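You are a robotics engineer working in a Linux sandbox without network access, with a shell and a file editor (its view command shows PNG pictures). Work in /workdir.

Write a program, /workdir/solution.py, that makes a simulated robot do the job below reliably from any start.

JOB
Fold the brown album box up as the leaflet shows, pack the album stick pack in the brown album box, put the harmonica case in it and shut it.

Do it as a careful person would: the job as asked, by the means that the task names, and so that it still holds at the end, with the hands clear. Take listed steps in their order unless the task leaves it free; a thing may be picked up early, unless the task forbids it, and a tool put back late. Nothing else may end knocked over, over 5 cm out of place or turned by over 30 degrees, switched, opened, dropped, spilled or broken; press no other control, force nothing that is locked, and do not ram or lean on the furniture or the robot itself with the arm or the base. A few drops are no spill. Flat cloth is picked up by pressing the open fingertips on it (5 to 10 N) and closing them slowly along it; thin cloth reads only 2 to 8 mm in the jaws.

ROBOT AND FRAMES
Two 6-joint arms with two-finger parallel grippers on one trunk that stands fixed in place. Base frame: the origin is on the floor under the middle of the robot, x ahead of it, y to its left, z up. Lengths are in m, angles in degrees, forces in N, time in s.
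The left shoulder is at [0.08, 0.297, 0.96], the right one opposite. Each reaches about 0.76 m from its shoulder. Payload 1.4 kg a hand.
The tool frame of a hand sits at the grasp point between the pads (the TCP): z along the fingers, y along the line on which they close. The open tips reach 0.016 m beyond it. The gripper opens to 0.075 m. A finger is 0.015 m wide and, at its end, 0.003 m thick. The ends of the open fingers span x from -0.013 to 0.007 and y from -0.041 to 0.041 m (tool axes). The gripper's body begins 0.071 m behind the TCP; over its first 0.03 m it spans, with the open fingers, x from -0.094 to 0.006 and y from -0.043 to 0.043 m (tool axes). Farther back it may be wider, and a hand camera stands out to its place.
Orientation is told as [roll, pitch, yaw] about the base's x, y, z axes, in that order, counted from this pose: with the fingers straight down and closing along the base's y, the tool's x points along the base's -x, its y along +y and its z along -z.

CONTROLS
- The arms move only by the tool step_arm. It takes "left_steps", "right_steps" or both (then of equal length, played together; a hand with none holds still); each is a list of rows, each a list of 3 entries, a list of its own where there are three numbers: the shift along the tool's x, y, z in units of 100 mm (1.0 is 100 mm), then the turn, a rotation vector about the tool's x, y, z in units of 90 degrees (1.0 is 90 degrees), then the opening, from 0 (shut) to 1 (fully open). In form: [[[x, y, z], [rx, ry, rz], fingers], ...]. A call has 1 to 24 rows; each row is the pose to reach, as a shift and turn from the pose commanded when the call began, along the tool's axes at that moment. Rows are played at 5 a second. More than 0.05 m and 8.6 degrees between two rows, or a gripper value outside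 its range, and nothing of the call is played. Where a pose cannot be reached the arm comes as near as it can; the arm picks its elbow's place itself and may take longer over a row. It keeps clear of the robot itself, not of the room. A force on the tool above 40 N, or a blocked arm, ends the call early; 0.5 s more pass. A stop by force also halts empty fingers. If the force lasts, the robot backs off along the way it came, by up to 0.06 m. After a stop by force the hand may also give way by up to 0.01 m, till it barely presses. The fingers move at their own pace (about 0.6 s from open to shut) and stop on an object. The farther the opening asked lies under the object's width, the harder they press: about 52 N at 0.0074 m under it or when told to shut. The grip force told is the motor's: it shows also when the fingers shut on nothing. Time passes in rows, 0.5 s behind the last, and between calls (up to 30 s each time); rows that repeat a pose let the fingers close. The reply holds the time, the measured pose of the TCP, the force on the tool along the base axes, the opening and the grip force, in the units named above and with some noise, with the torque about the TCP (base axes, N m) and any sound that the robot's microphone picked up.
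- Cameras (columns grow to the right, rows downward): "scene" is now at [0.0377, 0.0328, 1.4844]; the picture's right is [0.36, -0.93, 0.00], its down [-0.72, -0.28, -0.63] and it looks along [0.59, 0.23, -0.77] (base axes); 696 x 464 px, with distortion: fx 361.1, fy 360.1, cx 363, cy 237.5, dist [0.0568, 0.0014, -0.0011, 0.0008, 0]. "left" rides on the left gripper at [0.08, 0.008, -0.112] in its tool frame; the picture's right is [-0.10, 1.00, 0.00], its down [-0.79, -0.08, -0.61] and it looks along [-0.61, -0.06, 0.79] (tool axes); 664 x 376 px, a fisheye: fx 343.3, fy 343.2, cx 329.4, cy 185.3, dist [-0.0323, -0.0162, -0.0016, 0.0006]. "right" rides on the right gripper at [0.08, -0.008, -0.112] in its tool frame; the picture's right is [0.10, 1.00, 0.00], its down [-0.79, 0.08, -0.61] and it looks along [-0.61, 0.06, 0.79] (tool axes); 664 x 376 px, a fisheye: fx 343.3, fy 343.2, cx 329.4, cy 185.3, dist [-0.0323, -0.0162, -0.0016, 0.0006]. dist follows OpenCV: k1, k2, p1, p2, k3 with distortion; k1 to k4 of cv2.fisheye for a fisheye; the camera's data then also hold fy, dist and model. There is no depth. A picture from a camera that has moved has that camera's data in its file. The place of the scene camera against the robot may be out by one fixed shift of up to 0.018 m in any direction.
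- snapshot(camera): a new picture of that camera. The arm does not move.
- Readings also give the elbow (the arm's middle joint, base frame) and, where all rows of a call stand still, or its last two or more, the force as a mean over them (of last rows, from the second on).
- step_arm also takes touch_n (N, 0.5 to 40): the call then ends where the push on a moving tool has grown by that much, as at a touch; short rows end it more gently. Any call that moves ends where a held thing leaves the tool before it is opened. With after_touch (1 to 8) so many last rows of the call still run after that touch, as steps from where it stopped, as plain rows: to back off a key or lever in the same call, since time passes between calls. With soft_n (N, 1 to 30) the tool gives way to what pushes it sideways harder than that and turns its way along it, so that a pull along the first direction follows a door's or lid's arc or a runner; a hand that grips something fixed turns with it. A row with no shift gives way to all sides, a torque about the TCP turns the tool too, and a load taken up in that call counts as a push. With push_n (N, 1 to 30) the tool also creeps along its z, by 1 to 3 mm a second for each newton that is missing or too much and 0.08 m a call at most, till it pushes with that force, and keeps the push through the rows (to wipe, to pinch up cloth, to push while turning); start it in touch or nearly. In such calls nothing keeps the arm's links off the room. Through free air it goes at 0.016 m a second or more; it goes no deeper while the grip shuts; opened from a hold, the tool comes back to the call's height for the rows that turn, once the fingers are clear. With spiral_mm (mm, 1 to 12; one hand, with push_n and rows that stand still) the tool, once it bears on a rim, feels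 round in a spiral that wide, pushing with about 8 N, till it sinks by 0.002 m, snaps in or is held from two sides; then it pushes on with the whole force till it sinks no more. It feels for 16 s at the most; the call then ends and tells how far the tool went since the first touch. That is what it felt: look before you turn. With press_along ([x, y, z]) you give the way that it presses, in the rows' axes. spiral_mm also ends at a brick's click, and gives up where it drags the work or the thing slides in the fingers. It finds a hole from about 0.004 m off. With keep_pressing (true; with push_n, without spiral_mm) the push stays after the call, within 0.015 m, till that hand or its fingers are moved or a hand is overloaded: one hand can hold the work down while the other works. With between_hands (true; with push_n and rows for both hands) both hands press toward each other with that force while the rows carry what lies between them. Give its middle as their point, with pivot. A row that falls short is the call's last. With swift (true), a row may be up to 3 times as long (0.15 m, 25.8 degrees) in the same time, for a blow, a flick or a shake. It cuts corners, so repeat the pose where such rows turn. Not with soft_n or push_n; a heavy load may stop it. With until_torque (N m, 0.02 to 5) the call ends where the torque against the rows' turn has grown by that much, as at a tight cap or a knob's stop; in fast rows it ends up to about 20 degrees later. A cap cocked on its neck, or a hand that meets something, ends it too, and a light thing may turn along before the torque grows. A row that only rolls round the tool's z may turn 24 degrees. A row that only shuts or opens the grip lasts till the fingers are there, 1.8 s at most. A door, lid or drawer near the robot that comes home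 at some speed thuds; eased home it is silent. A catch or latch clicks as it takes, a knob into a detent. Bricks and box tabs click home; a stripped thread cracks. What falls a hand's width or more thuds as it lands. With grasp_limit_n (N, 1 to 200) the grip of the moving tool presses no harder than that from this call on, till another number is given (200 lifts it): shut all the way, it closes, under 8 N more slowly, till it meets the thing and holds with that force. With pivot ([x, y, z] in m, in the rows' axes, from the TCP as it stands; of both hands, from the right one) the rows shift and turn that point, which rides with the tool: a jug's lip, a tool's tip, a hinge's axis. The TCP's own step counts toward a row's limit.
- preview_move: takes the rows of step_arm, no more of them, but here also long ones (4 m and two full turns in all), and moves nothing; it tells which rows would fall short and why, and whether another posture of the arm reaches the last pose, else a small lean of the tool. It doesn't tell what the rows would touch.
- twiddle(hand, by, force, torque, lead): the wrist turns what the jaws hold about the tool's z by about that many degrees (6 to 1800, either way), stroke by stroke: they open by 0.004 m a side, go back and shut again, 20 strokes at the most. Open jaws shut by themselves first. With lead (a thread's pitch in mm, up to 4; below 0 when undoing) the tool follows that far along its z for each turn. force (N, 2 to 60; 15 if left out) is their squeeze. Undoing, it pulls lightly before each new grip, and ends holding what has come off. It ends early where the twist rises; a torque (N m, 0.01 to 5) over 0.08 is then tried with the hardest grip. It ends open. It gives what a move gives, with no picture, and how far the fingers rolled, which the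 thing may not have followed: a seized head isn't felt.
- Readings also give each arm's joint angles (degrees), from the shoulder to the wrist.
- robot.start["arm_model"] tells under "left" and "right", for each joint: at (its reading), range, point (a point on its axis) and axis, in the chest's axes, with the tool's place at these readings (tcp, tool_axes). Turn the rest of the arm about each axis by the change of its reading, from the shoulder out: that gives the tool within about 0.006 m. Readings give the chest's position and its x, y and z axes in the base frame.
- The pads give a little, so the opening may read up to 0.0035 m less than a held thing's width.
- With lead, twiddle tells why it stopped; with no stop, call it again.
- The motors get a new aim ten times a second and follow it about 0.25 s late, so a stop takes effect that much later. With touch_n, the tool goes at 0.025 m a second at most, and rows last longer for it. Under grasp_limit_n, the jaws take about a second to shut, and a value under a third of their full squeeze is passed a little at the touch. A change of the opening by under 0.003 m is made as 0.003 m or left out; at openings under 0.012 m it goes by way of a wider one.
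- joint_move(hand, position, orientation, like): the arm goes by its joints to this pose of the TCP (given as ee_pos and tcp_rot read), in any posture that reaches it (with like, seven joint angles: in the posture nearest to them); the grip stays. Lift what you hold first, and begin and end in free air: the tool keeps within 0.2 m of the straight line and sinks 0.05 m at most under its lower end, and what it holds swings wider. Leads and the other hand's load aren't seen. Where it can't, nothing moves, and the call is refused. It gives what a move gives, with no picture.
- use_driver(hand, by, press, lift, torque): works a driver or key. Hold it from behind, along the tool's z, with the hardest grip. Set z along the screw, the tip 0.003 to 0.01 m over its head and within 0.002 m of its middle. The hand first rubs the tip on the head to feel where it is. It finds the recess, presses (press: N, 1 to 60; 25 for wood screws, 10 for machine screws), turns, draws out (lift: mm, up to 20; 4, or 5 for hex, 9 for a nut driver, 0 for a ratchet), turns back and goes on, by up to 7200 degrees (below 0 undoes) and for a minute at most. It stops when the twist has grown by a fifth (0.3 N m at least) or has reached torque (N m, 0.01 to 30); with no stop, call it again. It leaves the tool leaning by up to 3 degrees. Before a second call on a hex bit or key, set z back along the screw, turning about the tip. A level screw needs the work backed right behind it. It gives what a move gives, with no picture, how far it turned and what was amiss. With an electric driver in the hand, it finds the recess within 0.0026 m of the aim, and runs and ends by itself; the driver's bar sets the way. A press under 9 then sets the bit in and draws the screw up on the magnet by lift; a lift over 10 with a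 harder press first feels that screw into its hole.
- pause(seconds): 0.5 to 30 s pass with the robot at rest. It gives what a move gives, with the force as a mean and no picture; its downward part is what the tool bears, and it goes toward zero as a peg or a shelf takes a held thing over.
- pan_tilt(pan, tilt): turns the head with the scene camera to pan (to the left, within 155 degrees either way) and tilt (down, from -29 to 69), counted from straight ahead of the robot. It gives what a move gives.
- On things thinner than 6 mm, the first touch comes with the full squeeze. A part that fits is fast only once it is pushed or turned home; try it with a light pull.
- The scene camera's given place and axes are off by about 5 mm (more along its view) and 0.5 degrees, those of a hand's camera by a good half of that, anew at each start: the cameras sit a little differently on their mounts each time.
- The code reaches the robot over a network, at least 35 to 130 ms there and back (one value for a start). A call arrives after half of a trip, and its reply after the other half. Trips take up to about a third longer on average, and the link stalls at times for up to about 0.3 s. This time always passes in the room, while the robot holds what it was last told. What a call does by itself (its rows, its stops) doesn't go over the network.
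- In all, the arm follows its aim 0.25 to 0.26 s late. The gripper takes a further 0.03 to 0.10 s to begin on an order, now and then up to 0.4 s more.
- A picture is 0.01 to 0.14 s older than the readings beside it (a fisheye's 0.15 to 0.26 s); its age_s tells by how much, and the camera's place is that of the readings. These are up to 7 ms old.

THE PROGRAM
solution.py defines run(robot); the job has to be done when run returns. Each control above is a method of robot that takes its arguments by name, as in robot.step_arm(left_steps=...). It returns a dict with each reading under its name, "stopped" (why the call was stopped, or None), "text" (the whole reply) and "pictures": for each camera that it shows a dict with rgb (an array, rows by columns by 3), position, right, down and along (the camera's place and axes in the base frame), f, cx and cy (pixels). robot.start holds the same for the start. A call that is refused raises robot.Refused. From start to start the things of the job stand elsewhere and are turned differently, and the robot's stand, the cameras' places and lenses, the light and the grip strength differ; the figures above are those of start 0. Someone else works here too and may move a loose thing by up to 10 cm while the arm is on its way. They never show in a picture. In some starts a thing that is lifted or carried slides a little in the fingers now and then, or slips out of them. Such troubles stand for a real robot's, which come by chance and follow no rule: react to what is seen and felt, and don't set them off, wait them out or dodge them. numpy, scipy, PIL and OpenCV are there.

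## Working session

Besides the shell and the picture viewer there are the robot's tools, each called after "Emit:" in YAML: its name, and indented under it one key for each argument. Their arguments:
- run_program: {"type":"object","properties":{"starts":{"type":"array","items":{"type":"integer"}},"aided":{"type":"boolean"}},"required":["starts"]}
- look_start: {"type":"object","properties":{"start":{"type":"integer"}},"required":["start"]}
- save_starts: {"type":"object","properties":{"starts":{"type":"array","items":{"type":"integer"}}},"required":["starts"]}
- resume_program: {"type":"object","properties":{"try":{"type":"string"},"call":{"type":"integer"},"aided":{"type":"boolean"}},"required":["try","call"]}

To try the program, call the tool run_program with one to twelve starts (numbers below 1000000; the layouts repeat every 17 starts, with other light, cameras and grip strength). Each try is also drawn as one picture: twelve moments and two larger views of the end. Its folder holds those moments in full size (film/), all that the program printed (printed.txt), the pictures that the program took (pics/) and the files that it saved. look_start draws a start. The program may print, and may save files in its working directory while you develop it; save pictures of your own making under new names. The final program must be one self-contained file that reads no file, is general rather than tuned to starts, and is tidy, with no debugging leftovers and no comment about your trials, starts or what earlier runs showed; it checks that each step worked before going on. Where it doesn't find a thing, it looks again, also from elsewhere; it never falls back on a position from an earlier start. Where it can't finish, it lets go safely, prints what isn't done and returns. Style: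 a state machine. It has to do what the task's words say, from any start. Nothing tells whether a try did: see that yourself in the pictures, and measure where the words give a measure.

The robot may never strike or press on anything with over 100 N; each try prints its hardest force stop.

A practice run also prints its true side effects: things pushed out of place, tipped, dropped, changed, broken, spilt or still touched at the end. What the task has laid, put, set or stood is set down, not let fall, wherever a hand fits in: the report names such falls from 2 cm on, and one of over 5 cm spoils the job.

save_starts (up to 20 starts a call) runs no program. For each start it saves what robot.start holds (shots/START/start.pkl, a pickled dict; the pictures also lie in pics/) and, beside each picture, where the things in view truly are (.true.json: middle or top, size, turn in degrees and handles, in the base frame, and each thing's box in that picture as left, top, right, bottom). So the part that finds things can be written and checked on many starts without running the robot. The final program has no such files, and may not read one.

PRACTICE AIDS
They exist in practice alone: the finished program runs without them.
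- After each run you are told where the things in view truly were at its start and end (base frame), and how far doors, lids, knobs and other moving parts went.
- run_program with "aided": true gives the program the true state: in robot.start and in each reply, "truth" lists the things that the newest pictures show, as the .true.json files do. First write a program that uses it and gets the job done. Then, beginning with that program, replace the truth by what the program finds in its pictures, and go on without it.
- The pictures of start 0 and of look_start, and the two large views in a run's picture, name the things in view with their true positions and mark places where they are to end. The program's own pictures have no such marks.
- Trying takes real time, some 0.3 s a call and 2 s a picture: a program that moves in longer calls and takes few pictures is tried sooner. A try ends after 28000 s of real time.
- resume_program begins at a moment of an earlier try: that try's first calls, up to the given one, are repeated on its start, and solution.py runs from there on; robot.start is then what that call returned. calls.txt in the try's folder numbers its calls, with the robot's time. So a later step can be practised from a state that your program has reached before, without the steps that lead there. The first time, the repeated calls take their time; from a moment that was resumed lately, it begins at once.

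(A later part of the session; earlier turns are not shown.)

```bash
cd /workdir/dev; cat src/55_strokes.py src/60_plan.py
```

```text
class Pitcher(WallHolder):
    """Holds a side wall and pitches the box, so that its front comes off the table."""

    WAYS = (["side R"], [28], (1, -1), range(0, 25, 5))

    @property
    def outline(self):
        return [self.pose(0, WIDE, 55), self.pose(0, press=14), self.pose(Roller.PITCH)]


class Roller(Straddle):
    """Pushes the front wall up and rolls its inner wall over the ears and down into the box."""

    PITCH = 30
    WAYS = ((1, -1), range(-25, 26, 5))
    # The inner fingertip's place, the hand's tilt, the gap, the push inward and the push down.
    OVER = ((2, 83, -15, 0, 2, 0), (-11, 83, -15, 0, 3, 0), (-23, 79, -15, 0, 5.5, 2), (-33, 73, -15, 12, 5, 3.5),
            (-42, 65, -15, 50, 3.5, 5), (-45, 56, -15, 50, 3.5, 6))
    DOWN = ((-44, 48, -12, 46, 3.5, 7), (-39, 40, -8, 40, 3.5, 9), (-32, 31, -3, 33, 3, 10), (-30, 18, 0, 30, 3, 10),
            (-27, 6, 0, 27, 3, 8))

    def __init__(self, frames, flip, lean):
        super().__init__(frames, "front", 0, flip, lean)

    @property
    def outline(self):
        return [self.vantage(), self.tip((80, 100), -35), self.tip((-10, 165), -20), self.station(*self.OVER[2]),
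                self.station(*self.DOWN[-1])]

    def vantage(self):
        return self.pose((10, 120), 0, 0, WIDE)

    def tip(self, place, tilt, gap=0, **loads):
        return self.pose(place, -gap / 2 - 1.5, tilt, gap, **loads)

    def station(self, out, up, tilt, gap, inward, press):
        return self.tip((out, up), tilt, gap, inward=inward, press=press)

    @staticmethod
    def crease_at(pitch):
        return polar(2 * HALF_Y, pitch) - (2 * HALF_Y, 0)

    def behind(self, front, slope, along, pitch):
        """The place behind the inner wall when the front wall and itself have these slopes."""
        wall = polar(48.9, front) + polar(6.5, front + 0.25 * (slope - front))
        return self.crease_at(pitch) + wall + polar(along, slope) + polar(3, slope - 90)

    def raise_wall(self, arm, holder, hold):
        """Gets behind the front while the other hand pitches the box, and stands it up as the box comes level."""
        rig, taken = arm.rig, holder.here().at
        holder.glide(*[hold.pose(p, press=1) for p in np.linspace(0, self.PITCH, 6)], spin=25)
        start = self.crease_at(self.PITCH) + polar(107, self.PITCH - 2) - polar(30, 65)
        middle = self.behind(65, 70, 28, self.PITCH)
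        arm.glide(self.tip(start + (45, 50), -35), self.tip(start + (16, 0), -35))
        for pose in (self.tip((start + middle) / 2 + 5, -35, inward=0.2), self.tip(middle, -30, inward=0.4),
                     self.tip(self.behind(78, 86, 30, self.PITCH), -20, inward=0.7)):
            rig.follow({arm: pose}, 0.008, speed=0.04)
        pitches = np.linspace(self.PITCH, 0, 16)[1:]
        rig.move({arm: [self.tip(self.behind(78, 86, 30, p), -20, inward=1) for p in pitches],
                  holder: [hold.pose(p, press=1) for p in pitches]}, speed=0.2)
        holder.glide(hold.pose(0, press=14))
        self.origin = self.origin + (holder.here().at - taken) * (1, 1, 0)

    def roll(self, arm, stations):
        """Takes the inner wall through these stations, leaning harder wherever it holds back."""
        arm.lead = np.zeros(3)
        for out, up, tilt, gap, inward, press in stations:
            for extra in (0, 1, 2, 3):
                arm.glide(self.station(out, up, tilt, gap - 2 * extra * (gap > 20), inward + extra * (gap < 20),
                                       press + 3 * extra * (gap > 20)), speed=0.04)
                short = self.measure(arm, -arm.width * 500 - 1.5) - (out, up)
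                if short[int(gap > 20)] < 7:
                    break

    def lock(self, arm):
        """Pinches the two walls together and lets go little by little, so that the tabs find their slots."""
        for gaps in ((21, 18, 15, 12, 9, 6, 3, 6, 9, 12), (6, 3, 6, 9, 12)):
            for gap in gaps:
                arm.glide(self.pose((1.5, 4), max(gap, 9) / 2, 0, max(gap, 9), press=4, inward=3 * (gap > 9),
                                    squeeze=max(9 - gap, 0)), dwell=3)
        arm.glide(self.pose((-6, 7), 0, 0, 32), dwell=2)
        arm.glide(self.pose((-6, 75), 0, 0, 32))


class Clicker(Dragger):
    """Presses on the top of the front wall with both fingertips."""

    WAYS = ((90, 270), (0, 10, 20))

    def __init__(self, frames, heading, lean):
        super().__init__(frames, heading, lean)
        self.at = on_card(frames, 0, 3 - HALF_Y, WALL + 4)

    @property
    def outline(self):
        return [self.pose(50), self.pose(press=16)]


class Packer:
    """Holds an item by its long sides; the hand may lean along the item."""

    WAYS = ((0, 180), range(-20, 45, 5))

    def __init__(self, frames, item, turn, lean):
        self.item, self.lean, self.cost = item, lean, abs(lean) / 10
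        self.berth = Footing(on_card(frames, item.berth, 0, 0), bearing(frames[0][0][:, 1]) + turn)

    @property
    def outline(self):
        return [self.pose(self.berth, 70, WIDE), self.pose(self.berth, THICK)]

    def pose(self, footing, up, spare=0, press=0, shut=False):
        """The fingertips are at the item when that stands `up` mm over this footing."""
        return Pose(footing.place + EZ * (up + 7) / 1000, facing(footing.turn, self.lean),
                    min(self.item.size[1] + spare / 1000, FULL_OPEN), push=-EZ * press, aim=0 if shut else None)

    def holds(self, arm):
        return abs(arm.width - self.item.size[1]) < 0.006

    def take(self, arm):
        footing = self.item.footing
        arm.glide(self.pose(footing, 35, 20), self.pose(footing, 0, 20), speed=0.05)
        arm.glide(self.pose(footing, 0, 3), dwell=1)
        arm.glide(self.pose(footing, 0, shut=True), dwell=8, grasp_limit_n=25)
        return self.holds(arm)

    def carry(self, arm, obstacles):
        """Takes the item to its berth, no higher than need be; tells whether it got there."""
        ends = (self.item.footing, self.berth)
        places = np.linspace(ends[0].place, ends[1].place, 16)
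        turns = np.linspace(*[wrap(end.turn - bearing(end.place - ROOT[arm.hand])) for end in ends], 16)
        near = np.linalg.norm((places[:, None] - obstacles)[..., :2], axis=-1) < 0.085
        ups = ndimage.maximum_filter1d(np.where(near, obstacles[:, 2] - TABLE, 0).max(1) * 1000 + 13, 3)
        way = [self.pose(Footing(place, turn + bearing(place - ROOT[arm.hand])), up, shut=True)
               for place, turn, up in zip(places, turns, ups)]
        for part in (way[:1], way[1:8], way[8:], [self.pose(self.berth, 14, shut=True)]):
            arm.glide(*part, speed=0.1)
            if not self.holds(arm):
                return False
        arm.glide(self.pose(self.berth, THICK, press=3, shut=True), speed=0.02)
        return True

    def release(self, arm):
        here = arm.here().but(width=min(self.item.size[1] + 0.014, FULL_OPEN))
        arm.glide(here, dwell=3, grasp_limit_n=200)
        arm.glide(here.but(at=(*here.at[:2], TABLE + 0.08)))


class Puller:
    """Draws an item nearer with the shut fingertips pressed on its top."""

    WAYS = [(lean, roll) for lean in range(0, 64, 7) for roll in (0, 90, -90) if roll or lean < 45]

    def __init__(self, hand, item, lean, roll):
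        self.hand, self.item, self.lean, self.roll = hand, item, lean, roll

    def pose(self, place, up=0, press=0, pull=(0, 0, 0)):
        R = facing(bearing(place - ROOT[self.hand]), self.lean, self.roll)
        return Pose((*place[:2], TABLE + self.item.size[2] + up / 1000), R, 0,
                    TIP - np.sign(R[2].round(2)) * (0.005, 0.003, 0), pull - EZ * press)

    def draw(self, arm, goal):
        start = self.item.footing.place
        arm.glide(self.pose(start, 35), self.pose(start, 10))
        arm.glide(self.pose(start, press=4), speed=0.02)
        arm.glide(*[self.pose(at, press=4, pull=unit(goal - start) * 1.5) for at in np.linspace(start, goal, 6)],
                  speed=0.05)
        arm.glide(self.pose(goal), self.pose(goal, 50))


class Closer(Straddle):
    """Gets under the end of the lid, lifts it and brings it over."""

    AJAR = 155
    WAYS = ((1, -1), range(-25, 26, 5))

    def __init__(self, frames, flip, lean):
        super().__init__(frames, "back", 0, flip, lean)

    @property
    def outline(self):
        return [self.tip((245, 60), -50), self.tip((228, 3), -50)] + [self.on_lid(t) for t in (30, 60, 90, 135, 180)]

    def tip(self, place, tilt, gap=0, **loads):
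        return self.pose(place, -gap / 2 - 3, tilt, gap, **loads)

    @staticmethod
    def lid_at(total, along):
        """A point of the lid's outer face when the back wall and the lid together are folded by `total`."""
        return polar(48.9, min(90, 0.85 * total)) + polar(along, total) + polar(THICK / 2, total - 90)

    def on_lid(self, total, inward=0, press=0):
        along = np.interp(total, (0, 25, 60, 90, 120), (146, 143, 128, 90, 52))
        under, force = np.interp(total, (0, 25, 60), (5, 6, 0)), np.interp(total, (0, 30, 90, 120), (0.5, 1, 1.5, 3))
        return self.tip(self.lid_at(total, along) + polar(under, total - 90), np.interp(total, (30, 90), (-50, -33)),
                        np.interp(total, (105, 135), (0, 60)), inward=force * sin(total) + (total < 25) + inward,
                        press=press - force * cos(total))

    def sweep(self, arm):
        arm.glide(self.tip((245, 40), -50), self.tip((232, 12), -50))
        arm.glide(self.tip((228, 3), -50, press=2), self.tip((197, 3), -50, press=1, inward=1.5), speed=0.02)
        for part in ((10, 20, 30, 45, 60), (75, 90, 105, 120, 135)):
            arm.glide(*[self.on_lid(total) for total in part], speed=0.06)


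class Tucker(Straddle):
    """Holds the box down while the lid comes over, and then tucks the flap in."""

    WAYS = Closer.WAYS

    def __init__(self, frames, flip, lean):
        super().__init__(frames, "front", 0, flip, lean)

    @property
    def outline(self):
        return [self.pose((-3, 110), 0, -40, 0), self.hold(press=12), self.aside(), self.on_flap(Closer.AJAR, 45, 34)]

    def hold(self, up=0, press=0):
        return self.pose((-3, 50 + up), 0, -40, 0, press=press)

    def aside(self):
        return self.pose((70, 100), 0, -45, 0)

    def on_flap(self, total, flap, along, inward=0):
        out, up = Closer.lid_at(total, 153.1) + polar(along, total + flap) + polar(THICK / 2, total + flap - 90)
        return self.pose((-out - 2 * HALF_Y, up), -1.5, -45, 0, inward=inward)

    def tuck(self, arm, closer, lid, total):
        """Bends the flap in and goes down with it till its edge is behind the front wall."""
        rig = arm.rig
        arm.glide(self.on_flap(total, 30, 45), self.on_flap(total, 45, 34), speed=0.04)
        for flap, along, force in ((60, 32, 0.8), (80, 30, 2.3), (100, 28, 3.5)):
            rig.follow({arm: self.on_flap(total, flap, along, force), closer: lid.on_lid(lid.AJAR, force)})
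        for lower, up in ((0, 86), (4, 76), (8, 66), (11, 58)):
            rig.follow({arm: self.pose((-23, up), -1.5, -45, 0, inward=4), closer: lid.on_lid(lid.AJAR + lower, 4)})
        arm.lead, closer.lead = np.zeros(3), np.zeros(3)
        rig.move({arm: [self.pose((15, 65), 0, -45, 0)], closer: [lid.on_lid(168, press=2)]}, speed=0.05)
        arm.glide(self.pose((100, 130), 0, -45, 0))


# ---------------------------------------------------------------- where the box must lie and how the hands get there

def hand_balls(p, R, width):
    """Middles and radii of balls that fill the hand at one or many poses; the first two are its fingertips."""
    w = width / 2
    balls = np.array([(x, s * y, z, r) for x, y, z, r in (
        (0, w + 0.002, 0.009, 0.007), (-0.035, w + 0.004, -0.03, 0.012), (-0.07, 0.025, -0.09, 0.03),
        (-0.015, 0.025, -0.09, 0.028)) for s in (1, -1)] + [(0.08, 0, -0.12, 0.032), (-0.044, 0, -0.17, 0.05)])
    return p[..., None, :] + balls[:, :3] @ np.swapaxes(R, -1, -2), balls[:, 3]


def turned(points, angles):
    """The points, turned about the vertical by each of the angles."""
    c, s = (f(angles).reshape(-1, *[1] * (points.ndim - 1)) for f in (cos, sin))
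    x, y, z = np.moveaxis(points, -1, 0)
    return np.stack([c * x - s * y, s * x + c * y, z + 0 * c], -1)


class Site:
    """The table, the leaflet that stands on it and the robot's own platform."""

    AMPLE = 25      # mm or degrees of room, more than which is no better

    def __init__(self, table, leaflet):
        self.table, self.leaflet = table, leaflet

    def clearance(self, points):
        x, y, z = np.moveaxis(self.leaflet.local(points), -1, 0)
        leaflet = np.max([0.451 * z - 0.892 * x, 0.976 * (x - 0.193) + 0.217 * z, abs(y) - 0.21, z - 0.265], 0)
        return np.minimum(leaflet, np.maximum(points[..., 0] - PLATFORM[1][0], points[..., 2] - PLATFORM[1][2]))

    def inside_edge(self, points):
        return (TABLE_SIZE / 2 - abs(self.table.local(points)[..., :2])).min(-1)

    def room(self, hand, poses, boxes=((0, 0, 0),)):
        """The least room that an arm has at these poses, when they are turned and shifted by each of `boxes`."""
        boxes = np.array(boxes, float)
        shift, least = boxes[:, None] * (0.001, 0.001, 0), self.AMPLE
        for pose in poses:
            sent = [pose.tcp, pose.tcp + pose.push / 250] if np.linalg.norm(pose.push) > 5 else [pose.tcp]
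            p = turned(np.array(sent), boxes[:, 2]) + shift
            R = np.swapaxes(turned(pose.R.T, boxes[:, 2]), 1, 2)[:, None].repeat(len(sent), 1)
            middles, radii = hand_balls(p, R, pose.width)
            clear = self.clearance(middles[:, 0]) - radii
            if len(sent) > 1:
                clear = np.minimum(clear, np.maximum(*(middles[:, 1] - PLATFORM[1])[..., ::2].T).T - radii + 0.01)
            if pose.push[2] < 0:
                clear[:, :2] = np.minimum(clear[:, :2], self.inside_edge(middles[:, 0, :2]))
            least = np.minimum(least, np.minimum(joint_room(hand, p, R).min(1), clear.min(1) * 1000))
        return least


class Role:
    """A hand's part in a step, with all the ways in which it can be played."""

    def __init__(self, hands, kind, *choices):
        self.kind, self.options, self.chart = kind, list(product(hands, product(*choices))), None

    def ratings(self, site, boxes):
        """For each hand and way, how well it goes with the box lying at each of these places."""
        frames, rated = CARD.frames((0, 0, 0), {"side L": 88, "side R": 88}), {}
        for hand, way in self.options:
            stroke = self.kind(frames, *way)
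            room = site.room(hand, stroke.outline, boxes)
            rated[hand, way] = room - stroke.cost * np.clip(room / 20, 0, 0.7)
        return rated

    def best(self, site, boxes):
        """The rating, hand and way that do best with the box at all of these places."""
        return max(((rating.min(), *key) for key, rating in self.ratings(site, boxes).items()), key=lambda r: r[0])


class Planner:
    """Chooses places for the box from which as many steps as possible can be done."""

    def __init__(self, site, box):
        self.site = site
        boxes = np.array(list(product(np.arange(280, 620, 20.0), np.arange(-120, 320, 20.0),
                                      box[2] + np.arange(-54, 55, 6))))
        self.boxes = boxes[self.fit(boxes, CARD.frames((0, 0, 0), dict.fromkeys(CREASES[:3] + ["side L", "side R"], 90)),
                                    []) > 0]

    def fit(self, boxes, frames, items):
        """How far the card is, in mm, from the things on the table and from tipping off it."""
        chart, corners = Chart((0, 0), 0.45, 0.003), np.vstack(CARD.slabs(frames))
        apart = cv2.distanceTransform(1 - chart.fill(CARD.slabs(frames)).astype(np.uint8), cv2.DIST_L2, 5) * chart.cell
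        foot = [(x, y, 0) for x in (0, 0.06, 0.12, 0.19) for y in np.linspace(-0.21, 0.21, 15)]
        things = np.vstack([self.site.leaflet.world(foot)] + [item.corners()[::2] for item in items])
        shift = boxes[:, None] * (0.001, 0.001, 0)
        local = np.einsum("nki,nji->nkj", things - shift, turned(np.eye(3), boxes[:, 2]))
        clear = sample(apart, local[..., :2] / chart.cell + chart.count).min(1)
        base = turned(rectangle(2 * HALF_X, 2 * HALF_Y) / 1000, boxes[:, 2]) + shift
        nearest = (turned(corners, boxes[:, 2]) + shift)[..., 0].min(1) - 0.05
        return np.min([clear, self.site.inside_edge(base).min(1), nearest], 0) * 1000

    def chart(self, role):
        if role.chart is None:
            role.chart = np.max(list(role.ratings(self.site, self.boxes).values()), 0)
        return role.chart

    def route(self, steps, box, angles, items):
        """A way to slide the box to the place that is best for these steps, and how well the first goes there."""
        frames, scale = CARD.frames((0, 0, 0), angles), (1, 1, 3.3)
        fit = self.fit(self.boxes, frames, items)
        least = min(self.fit(np.array([box]), frames, items)[0] - 2, 4)

        def line(a, b):
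            return np.linspace(a, b, 2 + int(np.linalg.norm((b - a) * scale) / 20))

        def is_free(a, b):
            return self.fit(line(a, b), frames, items).min() >= least

        free = fit > 6
        boxes, value = np.vstack([self.boxes[free], box]), 0
        apart = cdist(boxes * scale, boxes * scale).astype(np.float32)
        for step in steps[::-1]:
            rating = np.min([self.chart(role)[free] for role in step], 0)
            worth = np.interp(rating, (0, 8, 18), (-150, -8, 0)) + value
            value = np.maximum(worth, (worth - 15 - apart[:-1, :-1] / 15).max(1, initial=-1e6))
        links = np.where(apart < 36, apart + 0.01, 0)
        links[-1] = links[:, -1] = 0
        for i in np.argsort(apart[-1, :-1])[:30]:
            links[-1, i] = (apart[-1, i] + 0.01) * is_free(box, boxes[i])
        lengths, before = dijkstra(csr_matrix(links), indices=len(boxes) - 1, return_predecessors=True)
        worth = worth + np.minimum(fit[free], 24) / 4 - lengths[:-1] / 15
        if not np.isfinite(worth).any():
            return [box], -1
        chain = [np.argmax(worth)]
        while before[chain[-1]] >= 0:
            chain.append(before[chain[-1]])
        promised, way = rating[chain[0]], [box]
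        while len(chain) > 1:
            k = next((k for k, i in enumerate(chain[:-1]) if is_free(way[-1], boxes[i])), len(chain) - 2)
            way, chain = way + list(line(way[-1], boxes[chain[k]])[1:]), chain[:k + 1]
        return way, promised
```

```bash
cd /workdir/dev; cat src/65_bench.py src/70_job.py
```

```text
# ---------------------------------------------------------------- the robot at its table

class Trouble(Exception):
    """A step cannot be finished."""


class Bench:
    """Looking, moving the hands through free air and sliding the box."""

    def __init__(self, robot):
        self.rig = Rig(robot)
        self.belief, self.arms = self.rig.belief, self.rig.arms
        self.site = self.planner = None
        self.loose = []         # the items that still lie on the table
        self.unsure = {}        # the range in which each crease may be that was worked since the last look
        self.watcher = None     # the arm that took the last look, if nothing was touched since

    def angle(self, crease):
        return self.belief.angles()[crease]

    def obstacles(self, but=None):
        """Points on the tops of the things on the table."""
        return np.vstack([CARD.points(self.belief.frames(), slice(1, None, 9))]
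                         + [item.top() for item in self.loose if item is not but])

    def leeway(self, p, R, width, but=None):
        """How far a hand at these poses is, in mm, from the things on the table."""
        middles, radii = hand_balls(p, R, width)
        apart = middles[..., None, :] - self.obstacles(but)
        apart[..., 2] = np.maximum(apart[..., 2], 0)
        return (np.minimum(np.linalg.norm(apart, axis=-1).min(-1), self.site.clearance(middles)) - radii).min(-1) * 1000

    def headroom(self, arm, p, R, width):
        """How far a hand at these poses is, in mm, from the table, the things on it and the other hand."""
        other = next(a for a in self.arms.values() if a is not arm)
        (middles, radii), (others, sizes) = hand_balls(p, R, width), hand_balls(*other.tool(), other.width)
        apart = (np.linalg.norm(middles[..., None, :] - others, axis=-1) - sizes).min(-1)
        return np.minimum(self.leeway(p, R, width),
                          (np.minimum(apart, middles[..., 2] - TABLE) - 0.02 - radii).min(-1) * 1000)

    def travel(self, arm, pose):
        """Takes a hand to a pose by the lowest way that is clear."""
        def links(pose, up=0.0, back=0.0):
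            home = unit((ROOT[arm.hand] - pose.tcp) * (1, 1, 0))
            q = self.belief.link_angles(arm.hand, pose.tcp + EZ * up + home * back, pose.R)[0]
            return np.clip(q, JOINT_LOW + (1, 1, 18, 1, 1, 1), JOINT_HIGH - 1)

        here, rated = arm.here(), []
        for up, back in ((0, 0), (0.03, 0), (0.07, 0.01), (0.12, 0.04), (0.17, 0.08)):
            path = [links(here), links(here, up, back), links(pose, up, back), links(pose)]
            path = path if up else path[::3]
            samples = np.vstack([np.linspace(a, b, 3 + joint_rows(arm.hand, a, b)) for a, b in zip(path, path[1:])])
            p, R = (np.array(part) for part in zip(*[self.belief.true_link(arm.hand, q) for q in samples]))
            room = self.headroom(arm, p, R, max(pose.width, arm.width)) if self.site else np.full(2, 99)
            rated.append((min(room.min() - min(room[0] - 4, room[-1] - 4, 30), 0), -up, path))
            if rated[-1][0] == 0:
                break
        return arm.swing(max(rated, key=lambda r: r[:2])[2], pose.aim)

    def park(self, arm):
        heading = 56 * np.sign(ROOT[arm.hand][1])
        pose = Pose(ROOT[arm.hand] + (*polar(0.27, heading), 0.06), facing(heading, 15), FULL_OPEN)
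        if np.linalg.norm(arm.here().at - pose.at) > 0.04:
            self.travel(arm, pose)

    def call_on(self, *hands):
        """Parks the hand that is not needed; gives the first of those that are."""
        for hand, arm in self.arms.items():
            if hand not in hands:
                self.park(arm)
        return self.arms[hands[0]]

    def touched(self, **unsure):
        """Notes that the card was handled, and between which angles these creases may now stand."""
        self.watcher = None
        self.belief.loosen(self.belief.part["box"], (4, 4, 2))
        for crease, angle in self.belief.angles().items():
            self.belief.loosen(self.belief.slot(crease), 1.5 if abs(angle) > 3 else 0.2)
        for crease, (low, likely, high) in unsure.items():
            self.belief.reset(self.belief.slot(crease), likely, 4)
            self.unsure[crease] = (low, high)

    def look(self, arm, pose):
        """Measures the card with a hand's camera at this pose; where that fails, from higher up and with the head's."""
        if self.watcher is arm and np.linalg.norm(arm.here().tcp - pose.tcp) < 0.025 \
                and np.linalg.norm(rotvec(arm.here().R.T @ pose.R)) < 12:
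            return
        self.belief.loosen(self.belief.part["box"], (1, 1, 0.3))
        for up, span, turn in ((0, 0.03, 4), (0.04, 0.06, 12), (0.08, 0.12, 32)):
            self.travel(arm, pose.but(at=pose.at + EZ * up))
            if locate(self.belief, self.rig.view(arm.hand), self.unsure, span, turn):
                self.watcher, self.unsure = arm, {}
                return
        self.call_on(arm.hand)
        self.park(arm)
        if not locate(self.belief, self.rig.view("scene"), self.unsure, 0.15, 60):
            raise Trouble("the box is not found as it should be")
        self.travel(arm, pose)
        self.unsure = {}

    def get_ready(self, arm, kind, way):
        """Looks at the card from where a stroke begins; gives that stroke."""
        self.look(arm, kind(self.belief.frames(), *way).outline[0])
        return kind(self.belief.frames(), *way)

    def slide_box(self, route):
        """Slides the box along a route, as far as one grip takes it."""
        kind = WallHolder if min(self.angle("side L"), self.angle("side R")) > 75 else Dragger
        for count in range(len(route), 1, -1):
            rating, hand, way = Role(ROOT, kind, *kind.WAYS).best(self.site, route[:count])
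            if rating > 4:
                break
        else:
            raise Trouble("the box is out of reach")
        arm = self.call_on(hand)
        grip = self.get_ready(arm, kind, way)
        if np.linalg.norm((self.belief.box - route[0]) * (1, 1, 3)) > 25:
            return
        grip.take(arm)
        stops = route[:count] + np.linspace(self.belief.box - route[0], 0, count)
        grips = [kind(CARD.frames(stop, self.belief.angles()), *way) for stop in stops[1:]]
        poses = [grip.moving(unit(step * (1, 1, 0))) for grip, step in zip(grips, np.diff(stops, axis=0))]
        arm.glide(*poses, speed=0.1, spin=30)
        for _ in range(2):
            self.rig.follow({arm: poses[-1]})
        arm.lead = np.zeros(3)
        grips[-1].leave(arm)
        self.belief.reset(self.belief.part["box"], stops[-1], (5, 5, 3))
        self.touched()
        self.get_ready(arm, kind, way)

    def route_for(self, steps):
        return self.planner.route(steps, self.belief.box, self.belief.angles(), self.loose)

    def make_room(self, steps):
        """Slides the box, if need be, till the first of the steps can be done; gives each role's arm and way."""
        for tried in range(6):
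            best = [role.best(self.site, [self.belief.box]) for role in steps[0]]
            rating = min(b[0] for b in best)
            if rating < 7:
                route, promised = self.route_for(steps)
            if rating >= 7 or rating > 2 and (tried > 2 or promised < rating + 4):
                self.call_on(*[hand for _, hand, _ in best])
                return [(self.arms[hand], way) for _, hand, way in best]
            if promised < 3:
                break
            self.slide_box(route)
        raise Trouble("there is no place for the box where the hands can work on it")


# ---------------------------------------------------------------- the job

EARS = ("front ear L", "front ear R", "back ear L", "back ear R")


class Job(Bench):
    """The states of the job. Each does one piece of work, looks at what came of it and names the next state."""

    # What is left to do in each state, and how often it may be entered.
    STATES = {
        "survey": ("find the blank and the items", 4),
        "calibrate": ("measure the hands against the blank", 1),
        "sides": ("fold the sides up", 18),
        "ears": ("turn the ears in", 14),
        "front": ("roll the front wall over the ears", 4),
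        "click": ("press the front wall's tabs home", 5),
        "pack": ("pack the items", 12),
        "fetch": ("draw an item nearer", 8),
        "wings": ("fold the lid's wings and flap", 18),
        "lid": ("shut the lid", 4),
    }

    def __init__(self, robot):
        super().__init__(robot)
        self.goals = {}         # how far each crease is to be overbent next time
        self.steps = {}
        flips, leans = (1, -1), (0, 10, -10, 20, -20)
        for crease in ("side L", "side R"):
            self.steps[crease] = [Role(ROOT, Folder, [crease], (0, 25, -25), flips, leans)]
        for crease in EARS:
            self.steps[crease] = [Role(ROOT, EarTurner, [crease], flips, (0, 20, 40))]
        self.steps["front"] = [Role(["left"], Pitcher, *Pitcher.WAYS), Role(["right"], Roller, *Roller.WAYS)]
        self.steps["click"] = [Role(ROOT, Clicker, *Clicker.WAYS)]
        for crease, along in (("wing R", -15), ("wing L", 15), ("flap", 0)):
            self.steps[crease] = [Role(ROOT, Folder, [crease], [along], flips, leans)]
        self.steps["lid"] = [Role(["left"], Closer, *Closer.WAYS), Role(["right"], Tucker, *Tucker.WAYS)]

    def ahead(self, step):
        """The roles of this step and of those that follow it."""
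        return list(self.steps.values())[list(self.steps).index(step):][:7]

    # -- finding things

    def survey(self, attempt):
        for arm in self.arms.values():
            self.park(arm)
        self.rig.call("pan_tilt", pan=(20, 5, 35, 15)[attempt], tilt=(52, 48, 55, 42)[attempt])
        self.rig.call("pause", seconds=0.5)
        view, belief = self.rig.view("scene"), self.belief
        chart = Chart(WORKSPACE, 0.75, 0.005)
        blank = Chart((0, 0), 0.37, 0.005).fill(CARD.slabs(CARD.frames((0, 0, 0), {})), 0.02)
        footing, _ = chart.search(chart.warp(belief.camera(view)[0], view.card), blank, 180)
        belief.reset(belief.part["box"], [*footing.place[:2] * 1000, footing.turn], (30, 30, 5))
        x, cov, share = belief.fit_card(view, belief.x, (5, 3, 3))
        if share < 0.55:
            return "survey"
        belief.x, belief.cov = x, cov
        self.overview = view
        return "calibrate" if self.map_table() else "survey"

    def map_table(self):
        """Reads the table, the leaflet and the items from the head's picture."""
        camera, items = self.belief.camera(self.overview)[0], packing_list()
        table, leaflet = find_table_and_leaflet(self.overview, camera, self.belief.frames())
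        if table is None or not all(item.find(self.overview, camera, table) for item in items):
            return False
        self.site, self.loose = Site(table, leaflet), items
        return True

    def calibrate(self, attempt):
        for hand in ("right", "left"):
            arm, seen = self.call_on(hand), 0
            for place, lean, roll, bank in (((-10, 30, 150), 10, 0, 0), ((-30, -20, 110), 20, 70, 10),
                                            ((-20, 60, 120), 0, -70, -10), ((-10, -40, 90), 30, -20, 0)):
                at = on_card(self.belief.frames(), *place)
                away = (at - ROOT[hand]) * (1, 1, 0)
                at += unit(away) * (np.clip(np.linalg.norm(away), 0.3, 0.47) - np.linalg.norm(away))
                pose = Pose(at, rot(unit(away) * bank) @ facing(bearing(away), lean, roll), FULL_OPEN)
                if self.site.room(hand, [pose])[0] > 5:
                    self.travel(arm, pose)
                    view = self.rig.view(hand)
                    if not seen:
                        self.belief.fit_fingers(view)
                    seen += locate(self.belief, view, span=0.06, turn=8)
            if not seen:
                raise Trouble(f"the {hand} hand's camera does not find the blank")
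        self.belief.reset(self.belief.part["jitter"], 0, Belief.JITTER)
        self.map_table()
        self.planner, self.overview = Planner(self.site, self.belief.box), None
        return "sides"

    def sight(self, item, arm, pose):
        """Measures an item with a hand's camera; tells whether it lay where it was thought to."""
        before = item.footing
        self.travel(arm, pose)
        for name in (arm.hand, "scene"):
            view = self.rig.view(name)
            if item.find(view, self.belief.camera(view)[0], self.site.table):
                item.footing = Footing(item.footing.place, before.turn + wrap(item.footing.turn - before.turn, 180))
                return name != "scene" and np.linalg.norm(item.footing.place - before.place) < 0.02 \
                    and abs(item.footing.turn - before.turn) < 12
            self.park(arm)
        for pan, tilt in ((-10, 45), (40, 55), (10, 62)):
            self.rig.call("pan_tilt", pan=pan, tilt=tilt)
            self.rig.call("pause", seconds=0.5)
            view = self.rig.view("scene")
            if item.find(view, self.belief.camera(view)[0], self.site.table):
                return False
        raise Trouble(f"the {item.name} is not to be seen")

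    # -- folding

    def fold(self, crease, overbend):
        """Gives a short panel the one stroke that suits how far up it stands."""
        (arm, way), = self.make_room(self.ahead(crease))
        stroke, angle = self.get_ready(arm, Folder, way), self.angle(crease)
        if stroke.edge_height(angle) < 9:
            stroke.lift(arm, angle)
            self.touched(**{crease: (0, angle + 10, 45)})
        elif angle < 38:
            stroke.scoop(arm, angle)
            self.touched(**{crease: (0, 54, 75)})
        else:
            goal = stroke.iron(arm, angle, self.goals.get(crease, overbend))
            self.touched(**{crease: (angle - 5, 85, 110)})
        self.get_ready(arm, Folder, way)
        if angle >= 38:
            self.goals[crease] = min(goal + np.clip(1.6 * (88 - self.angle(crease)), 4, 20), 172)

    def sides(self, attempt):
        for crease in ("side L", "side R"):
            if self.angle(crease) < 83:
                self.fold(crease, 143)
                return "sides"
        return "ears"

    def ears(self, attempt):
        for crease in EARS:
            least, overbend = (79, 148) if crease.startswith("front") else (83, 158)
            if self.angle(crease) < least and self.goals.get(crease, 0) < 180:
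                if crease.startswith("back") and self.angle("front") < 45 and self.route_for(self.ahead(crease))[1] < 6:
                    continue        # there is room for this ear only once the front is folded
                (arm, way), = self.make_room(self.ahead(crease))
                self.look(arm, EarTurner(self.belief.frames(), *way).vantage(self.angle(crease)))
                goal = min(self.goals.get(crease, overbend), 166)
                EarTurner(self.belief.frames(), *way).swing(arm, self.angle(crease), goal)
                self.touched(**{crease: (0, 85, 110)})
                self.look(arm, EarTurner(self.belief.frames(), *way).vantage(85))
                self.goals[crease] = self.goals.get(crease, overbend) + 9 * (self.angle(crease) > 65)
                return "ears"
        return "front" if self.angle("front") < 45 else "pack"

    def front(self, attempt):
        (holder, grip), (arm, way) = self.make_room(self.ahead("front"))
        self.park(holder)
        roller = self.get_ready(arm, Roller, way)
        self.travel(arm, roller.pose((170, 170), 0, -30, 0))
        hold, roller = self.get_ready(holder, Pitcher, grip), Roller(self.belief.frames(), *way)
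        hold.take(holder)
        roller.raise_wall(arm, holder, hold)
        roller.roll(arm, Roller.OVER + Roller.DOWN)
        roller.lock(arm)
        self.travel(arm, roller.pose((120, 150), 0, -30, WIDE))
        hold.origin = holder.here().at - (hold.pose(0).at - hold.origin)
        hold.leave(holder)
        for crease, angle in (("top", 78), ("inner", 102), ("side L", 89), ("side R", 90), *((e, 90) for e in EARS[:2])):
            self.belief.reset(self.belief.slot(crease), angle, 2)
        self.touched(front=(40, 90, 92), back=(0, 8, 20))
        self.park(holder)
        self.get_ready(arm, Roller, way)
        if self.angle("front") < 82:
            raise Trouble("the front wall has sprung back")
        return "click"

    def click(self, attempt):
        if self.rig.clicks >= 2:
            self.belief.reset([self.belief.slot("top"), self.belief.slot("inner")], (86, 94), 1)
            return "ears"
        (arm, way), = self.make_room(self.ahead("click"))
        clicker = self.get_ready(arm, Clicker, way)
        arm.glide(clicker.pose(10))
        for press in (4, 10, 16, 20):
            arm.glide(clicker.pose(press=press), speed=0.02, dwell=2)
            if self.rig.clicks >= 2:
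                break
        clicker.leave(arm)
        self.touched()
        self.get_ready(arm, Clicker, way)
        return "click"

    # -- packing

    def grasps(self, item, hand, lean):
        """The room that a hand with this lean has at an item, and the footing from which it has the most."""
        packer, rated = Packer(self.belief.frames(), item, 0, lean), []
        for turn in (0, 180):
            footing = Footing(item.footing.place, item.footing.turn + turn)
            low = packer.pose(footing, 0, 16)
            rated.append((min(self.site.room(hand, [low, packer.pose(footing, 60, 16)])[0],
                              self.leeway(low.tcp, low.R, low.width, item) + 4), footing))
        return max(rated, key=lambda r: r[0])

    def pack(self, attempt):
        if not self.loose:
            return "wings"
        item = self.loose[0]
        role = Role(ROOT, Packer, [item], *Packer.WAYS)
        role.options = [(hand, way) for hand, way in role.options if self.grasps(item, hand, way[2])[0] > 6]
        if not role.options or self.planner.chart(role).max() < 6:
            return "fetch"
        (arm, way), = self.make_room([[role]] + self.ahead("wing R"))
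        packer = self.get_ready(arm, Packer, way)
        item.footing = self.grasps(item, arm.hand, packer.lean)[1]
        if not self.sight(item, arm, packer.pose(item.footing, 60, WIDE)):
            return "pack"
        self.watcher = None
        if packer.take(arm) and packer.carry(arm, self.obstacles(item)):
            item.footing = packer.berth
        packer.release(arm)
        self.sight(item, arm, packer.pose(item.footing, 90, WIDE))
        corners = abs((item.corners() - on_card(self.belief.frames(), 0, 0, 0)) @ self.belief.frames()[0][0]) * 1000
        if (corners.max(0)[:2] < (86, 68)).all():
            self.loose.remove(item)
        self.touched()
        return "pack"

    def fetch(self, attempt):
        item = self.loose[0]
        rated = []
        for hand, (lean, roll) in product(ROOT, Puller.WAYS):
            puller, start = Puller(hand, item, lean, roll), item.footing.place
            low = puller.pose(start, press=4)
            room = min(self.site.room(hand, [low, puller.pose(start, 35)])[0], self.leeway(low.tcp, low.R, 0, item))
            if room > 2:
                goal, worth = self.clear_spot(puller)
                rated.append((worth + 6 * min(room, 10) - lean / 4, puller, goal))
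        if not rated:
            raise Trouble(f"the {item.name} is out of reach")
        _, puller, goal = max(rated, key=lambda r: r[0])
        arm, start = self.call_on(puller.hand), item.footing.place
        outlook = ROOT[arm.hand] + unit((start - ROOT[arm.hand]) * (1, 1, 0)) * min(
            np.linalg.norm((start - ROOT[arm.hand])[:2]) - 0.04, 0.56)
        pose = Pose((*outlook[:2], TABLE + 0.11), facing(bearing(start - ROOT[arm.hand]), 25), FULL_OPEN)
        if self.sight(item, arm, pose):
            self.travel(arm, puller.pose(item.footing.place, 35))
            puller.draw(arm, goal)
            item.footing = Footing(goal, item.footing.turn)
            self.sight(item, arm, Pose(goal + EZ * 0.11, facing(bearing(goal - ROOT[arm.hand]), 10), FULL_OPEN))
        return "pack"

    def clear_spot(self, puller):
        """The best place to which an item can be drawn, and its worth."""
        item, root, things = puller.item, ROOT[puller.hand], self.obstacles(puller.item)[:, :2]
        start, rim = item.footing.place, item.top()[::2] - item.footing.place
        goals = start + [(*polar(r, a), 0) for r in np.arange(0.04, 0.3, 0.025) for a in range(0, 360, 15)]
        reach, apart = np.linalg.norm((goals - root)[:, :2], axis=1), cKDTree(things)
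        clear = apart.query((np.linspace(start, goals, 9)[:, :, None] + rim)[..., :2])[0].min(-1)
        clear = np.minimum(clear, self.site.clearance(np.linspace(start, goals, 9)) - 0.06)
        worth = 1000 * (np.minimum(clear[-1], 0.045) * 3 + np.minimum(self.site.inside_edge(goals), 0.1) * 2
                        - np.maximum(abs(reach - 0.41) - 0.05, 0) - np.linalg.norm(goals - start, axis=1) / 10)
        worth -= 1000 * ((clear.min(0) < np.minimum(clear[0] - 0.003, 0.015)) | (self.site.inside_edge(goals) < 0.05))
        for i in np.argsort(-worth)[:40]:
            if self.site.room(puller.hand, [puller.pose(goals[i], up) for up in (0, 50)])[0] > 4:
                return goals[i], worth[i]
        return start, -1000

    # -- shutting

    def wings(self, attempt):
        for crease, least in (("wing R", 38), ("wing L", 38), ("flap", 38), ("wing L", 87), ("wing R", 87)):
            if self.angle(crease) < least:
                self.fold(crease, 164)
                return "wings"
        return "lid"

    def lid(self, attempt):
        (closer, reach), (arm, way) = self.make_room(self.ahead("lid"))
        self.park(closer)
        self.look(arm, Tucker(self.belief.frames(), *way).pose((10, 120), 0, 0, WIDE))
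        self.travel(arm, Tucker(self.belief.frames(), *way).aside())
        self.look(closer, Closer(self.belief.frames(), *reach).pose((200, 120), 0, -15, WIDE))
        lid, tucker = Closer(self.belief.frames(), *reach), Tucker(self.belief.frames(), *way)
        self.travel(closer, lid.outline[0])
        arm.glide(tucker.hold(40), tucker.hold(10))
        arm.glide(tucker.hold(press=12), speed=0.02)
        lid.sweep(closer)
        arm.glide(tucker.pose((15, 66), 0, -40, 0), tucker.aside())
        for total in (143, 150, lid.AJAR, lid.AJAR):
            self.rig.follow({closer: lid.on_lid(total)})
        tucker.tuck(arm, closer, lid, lid.AJAR)
        closer.glide(lid.on_lid(174, press=3), lid.on_lid(180, press=5), speed=0.04)
        closer.glide(lid.tip((-48, 58), -33, 72), lid.tip((-48, 130), -33, 72), speed=0.04)
        self.belief.reset([self.belief.slot(c) for c in ("back", "wing L", "wing R")], (90, 90, 90), 2)
        self.touched(lid=(0, 89, 92), flap=(20, 88, 100))
        self.park(closer)
        self.look(arm, Tucker(self.belief.frames(), *way).pose((10, 140), 0, 0, WIDE))
        self.park(arm)
        if self.angle("back") + self.angle("lid") < 174 or self.angle("flap") < 75:
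            raise Trouble("the lid is not shut")
        return "done"

    def let_go(self):
        """Opens both hands where they are, and takes them up and away."""
        for arm in self.arms.values():
            here, arm.lead = arm.here(), np.zeros(3)
            loose = here.but(width=min(here.width + 0.02, FULL_OPEN))
            arm.glide(loose, dwell=3, grasp_limit_n=200)
            arm.glide(loose.but(at=here.at + EZ * max(0, TABLE + 0.1 - here.at[2])))
        for arm in self.arms.values():
            self.park(arm)

    def work(self, state="survey"):
        entered = dict.fromkeys(self.STATES, 0)
        try:
            while state != "done":
                if entered[state] == self.STATES[state][1]:
                    raise Trouble("it did not come right in several tries")
                entered[state] += 1
                state = getattr(self, state)(entered[state] - 1)
            print("The box is folded, packed and shut.")
        except (Trouble, self.rig.robot.Refused) as trouble:
            left = [task for task, _ in list(self.STATES.values())[list(self.STATES).index(state):]]
            print(f"Stopped, as {trouble}. Not done: {'; '.join(left)}.")
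            self.let_go()


def run(robot):
    Job(robot).work()
```

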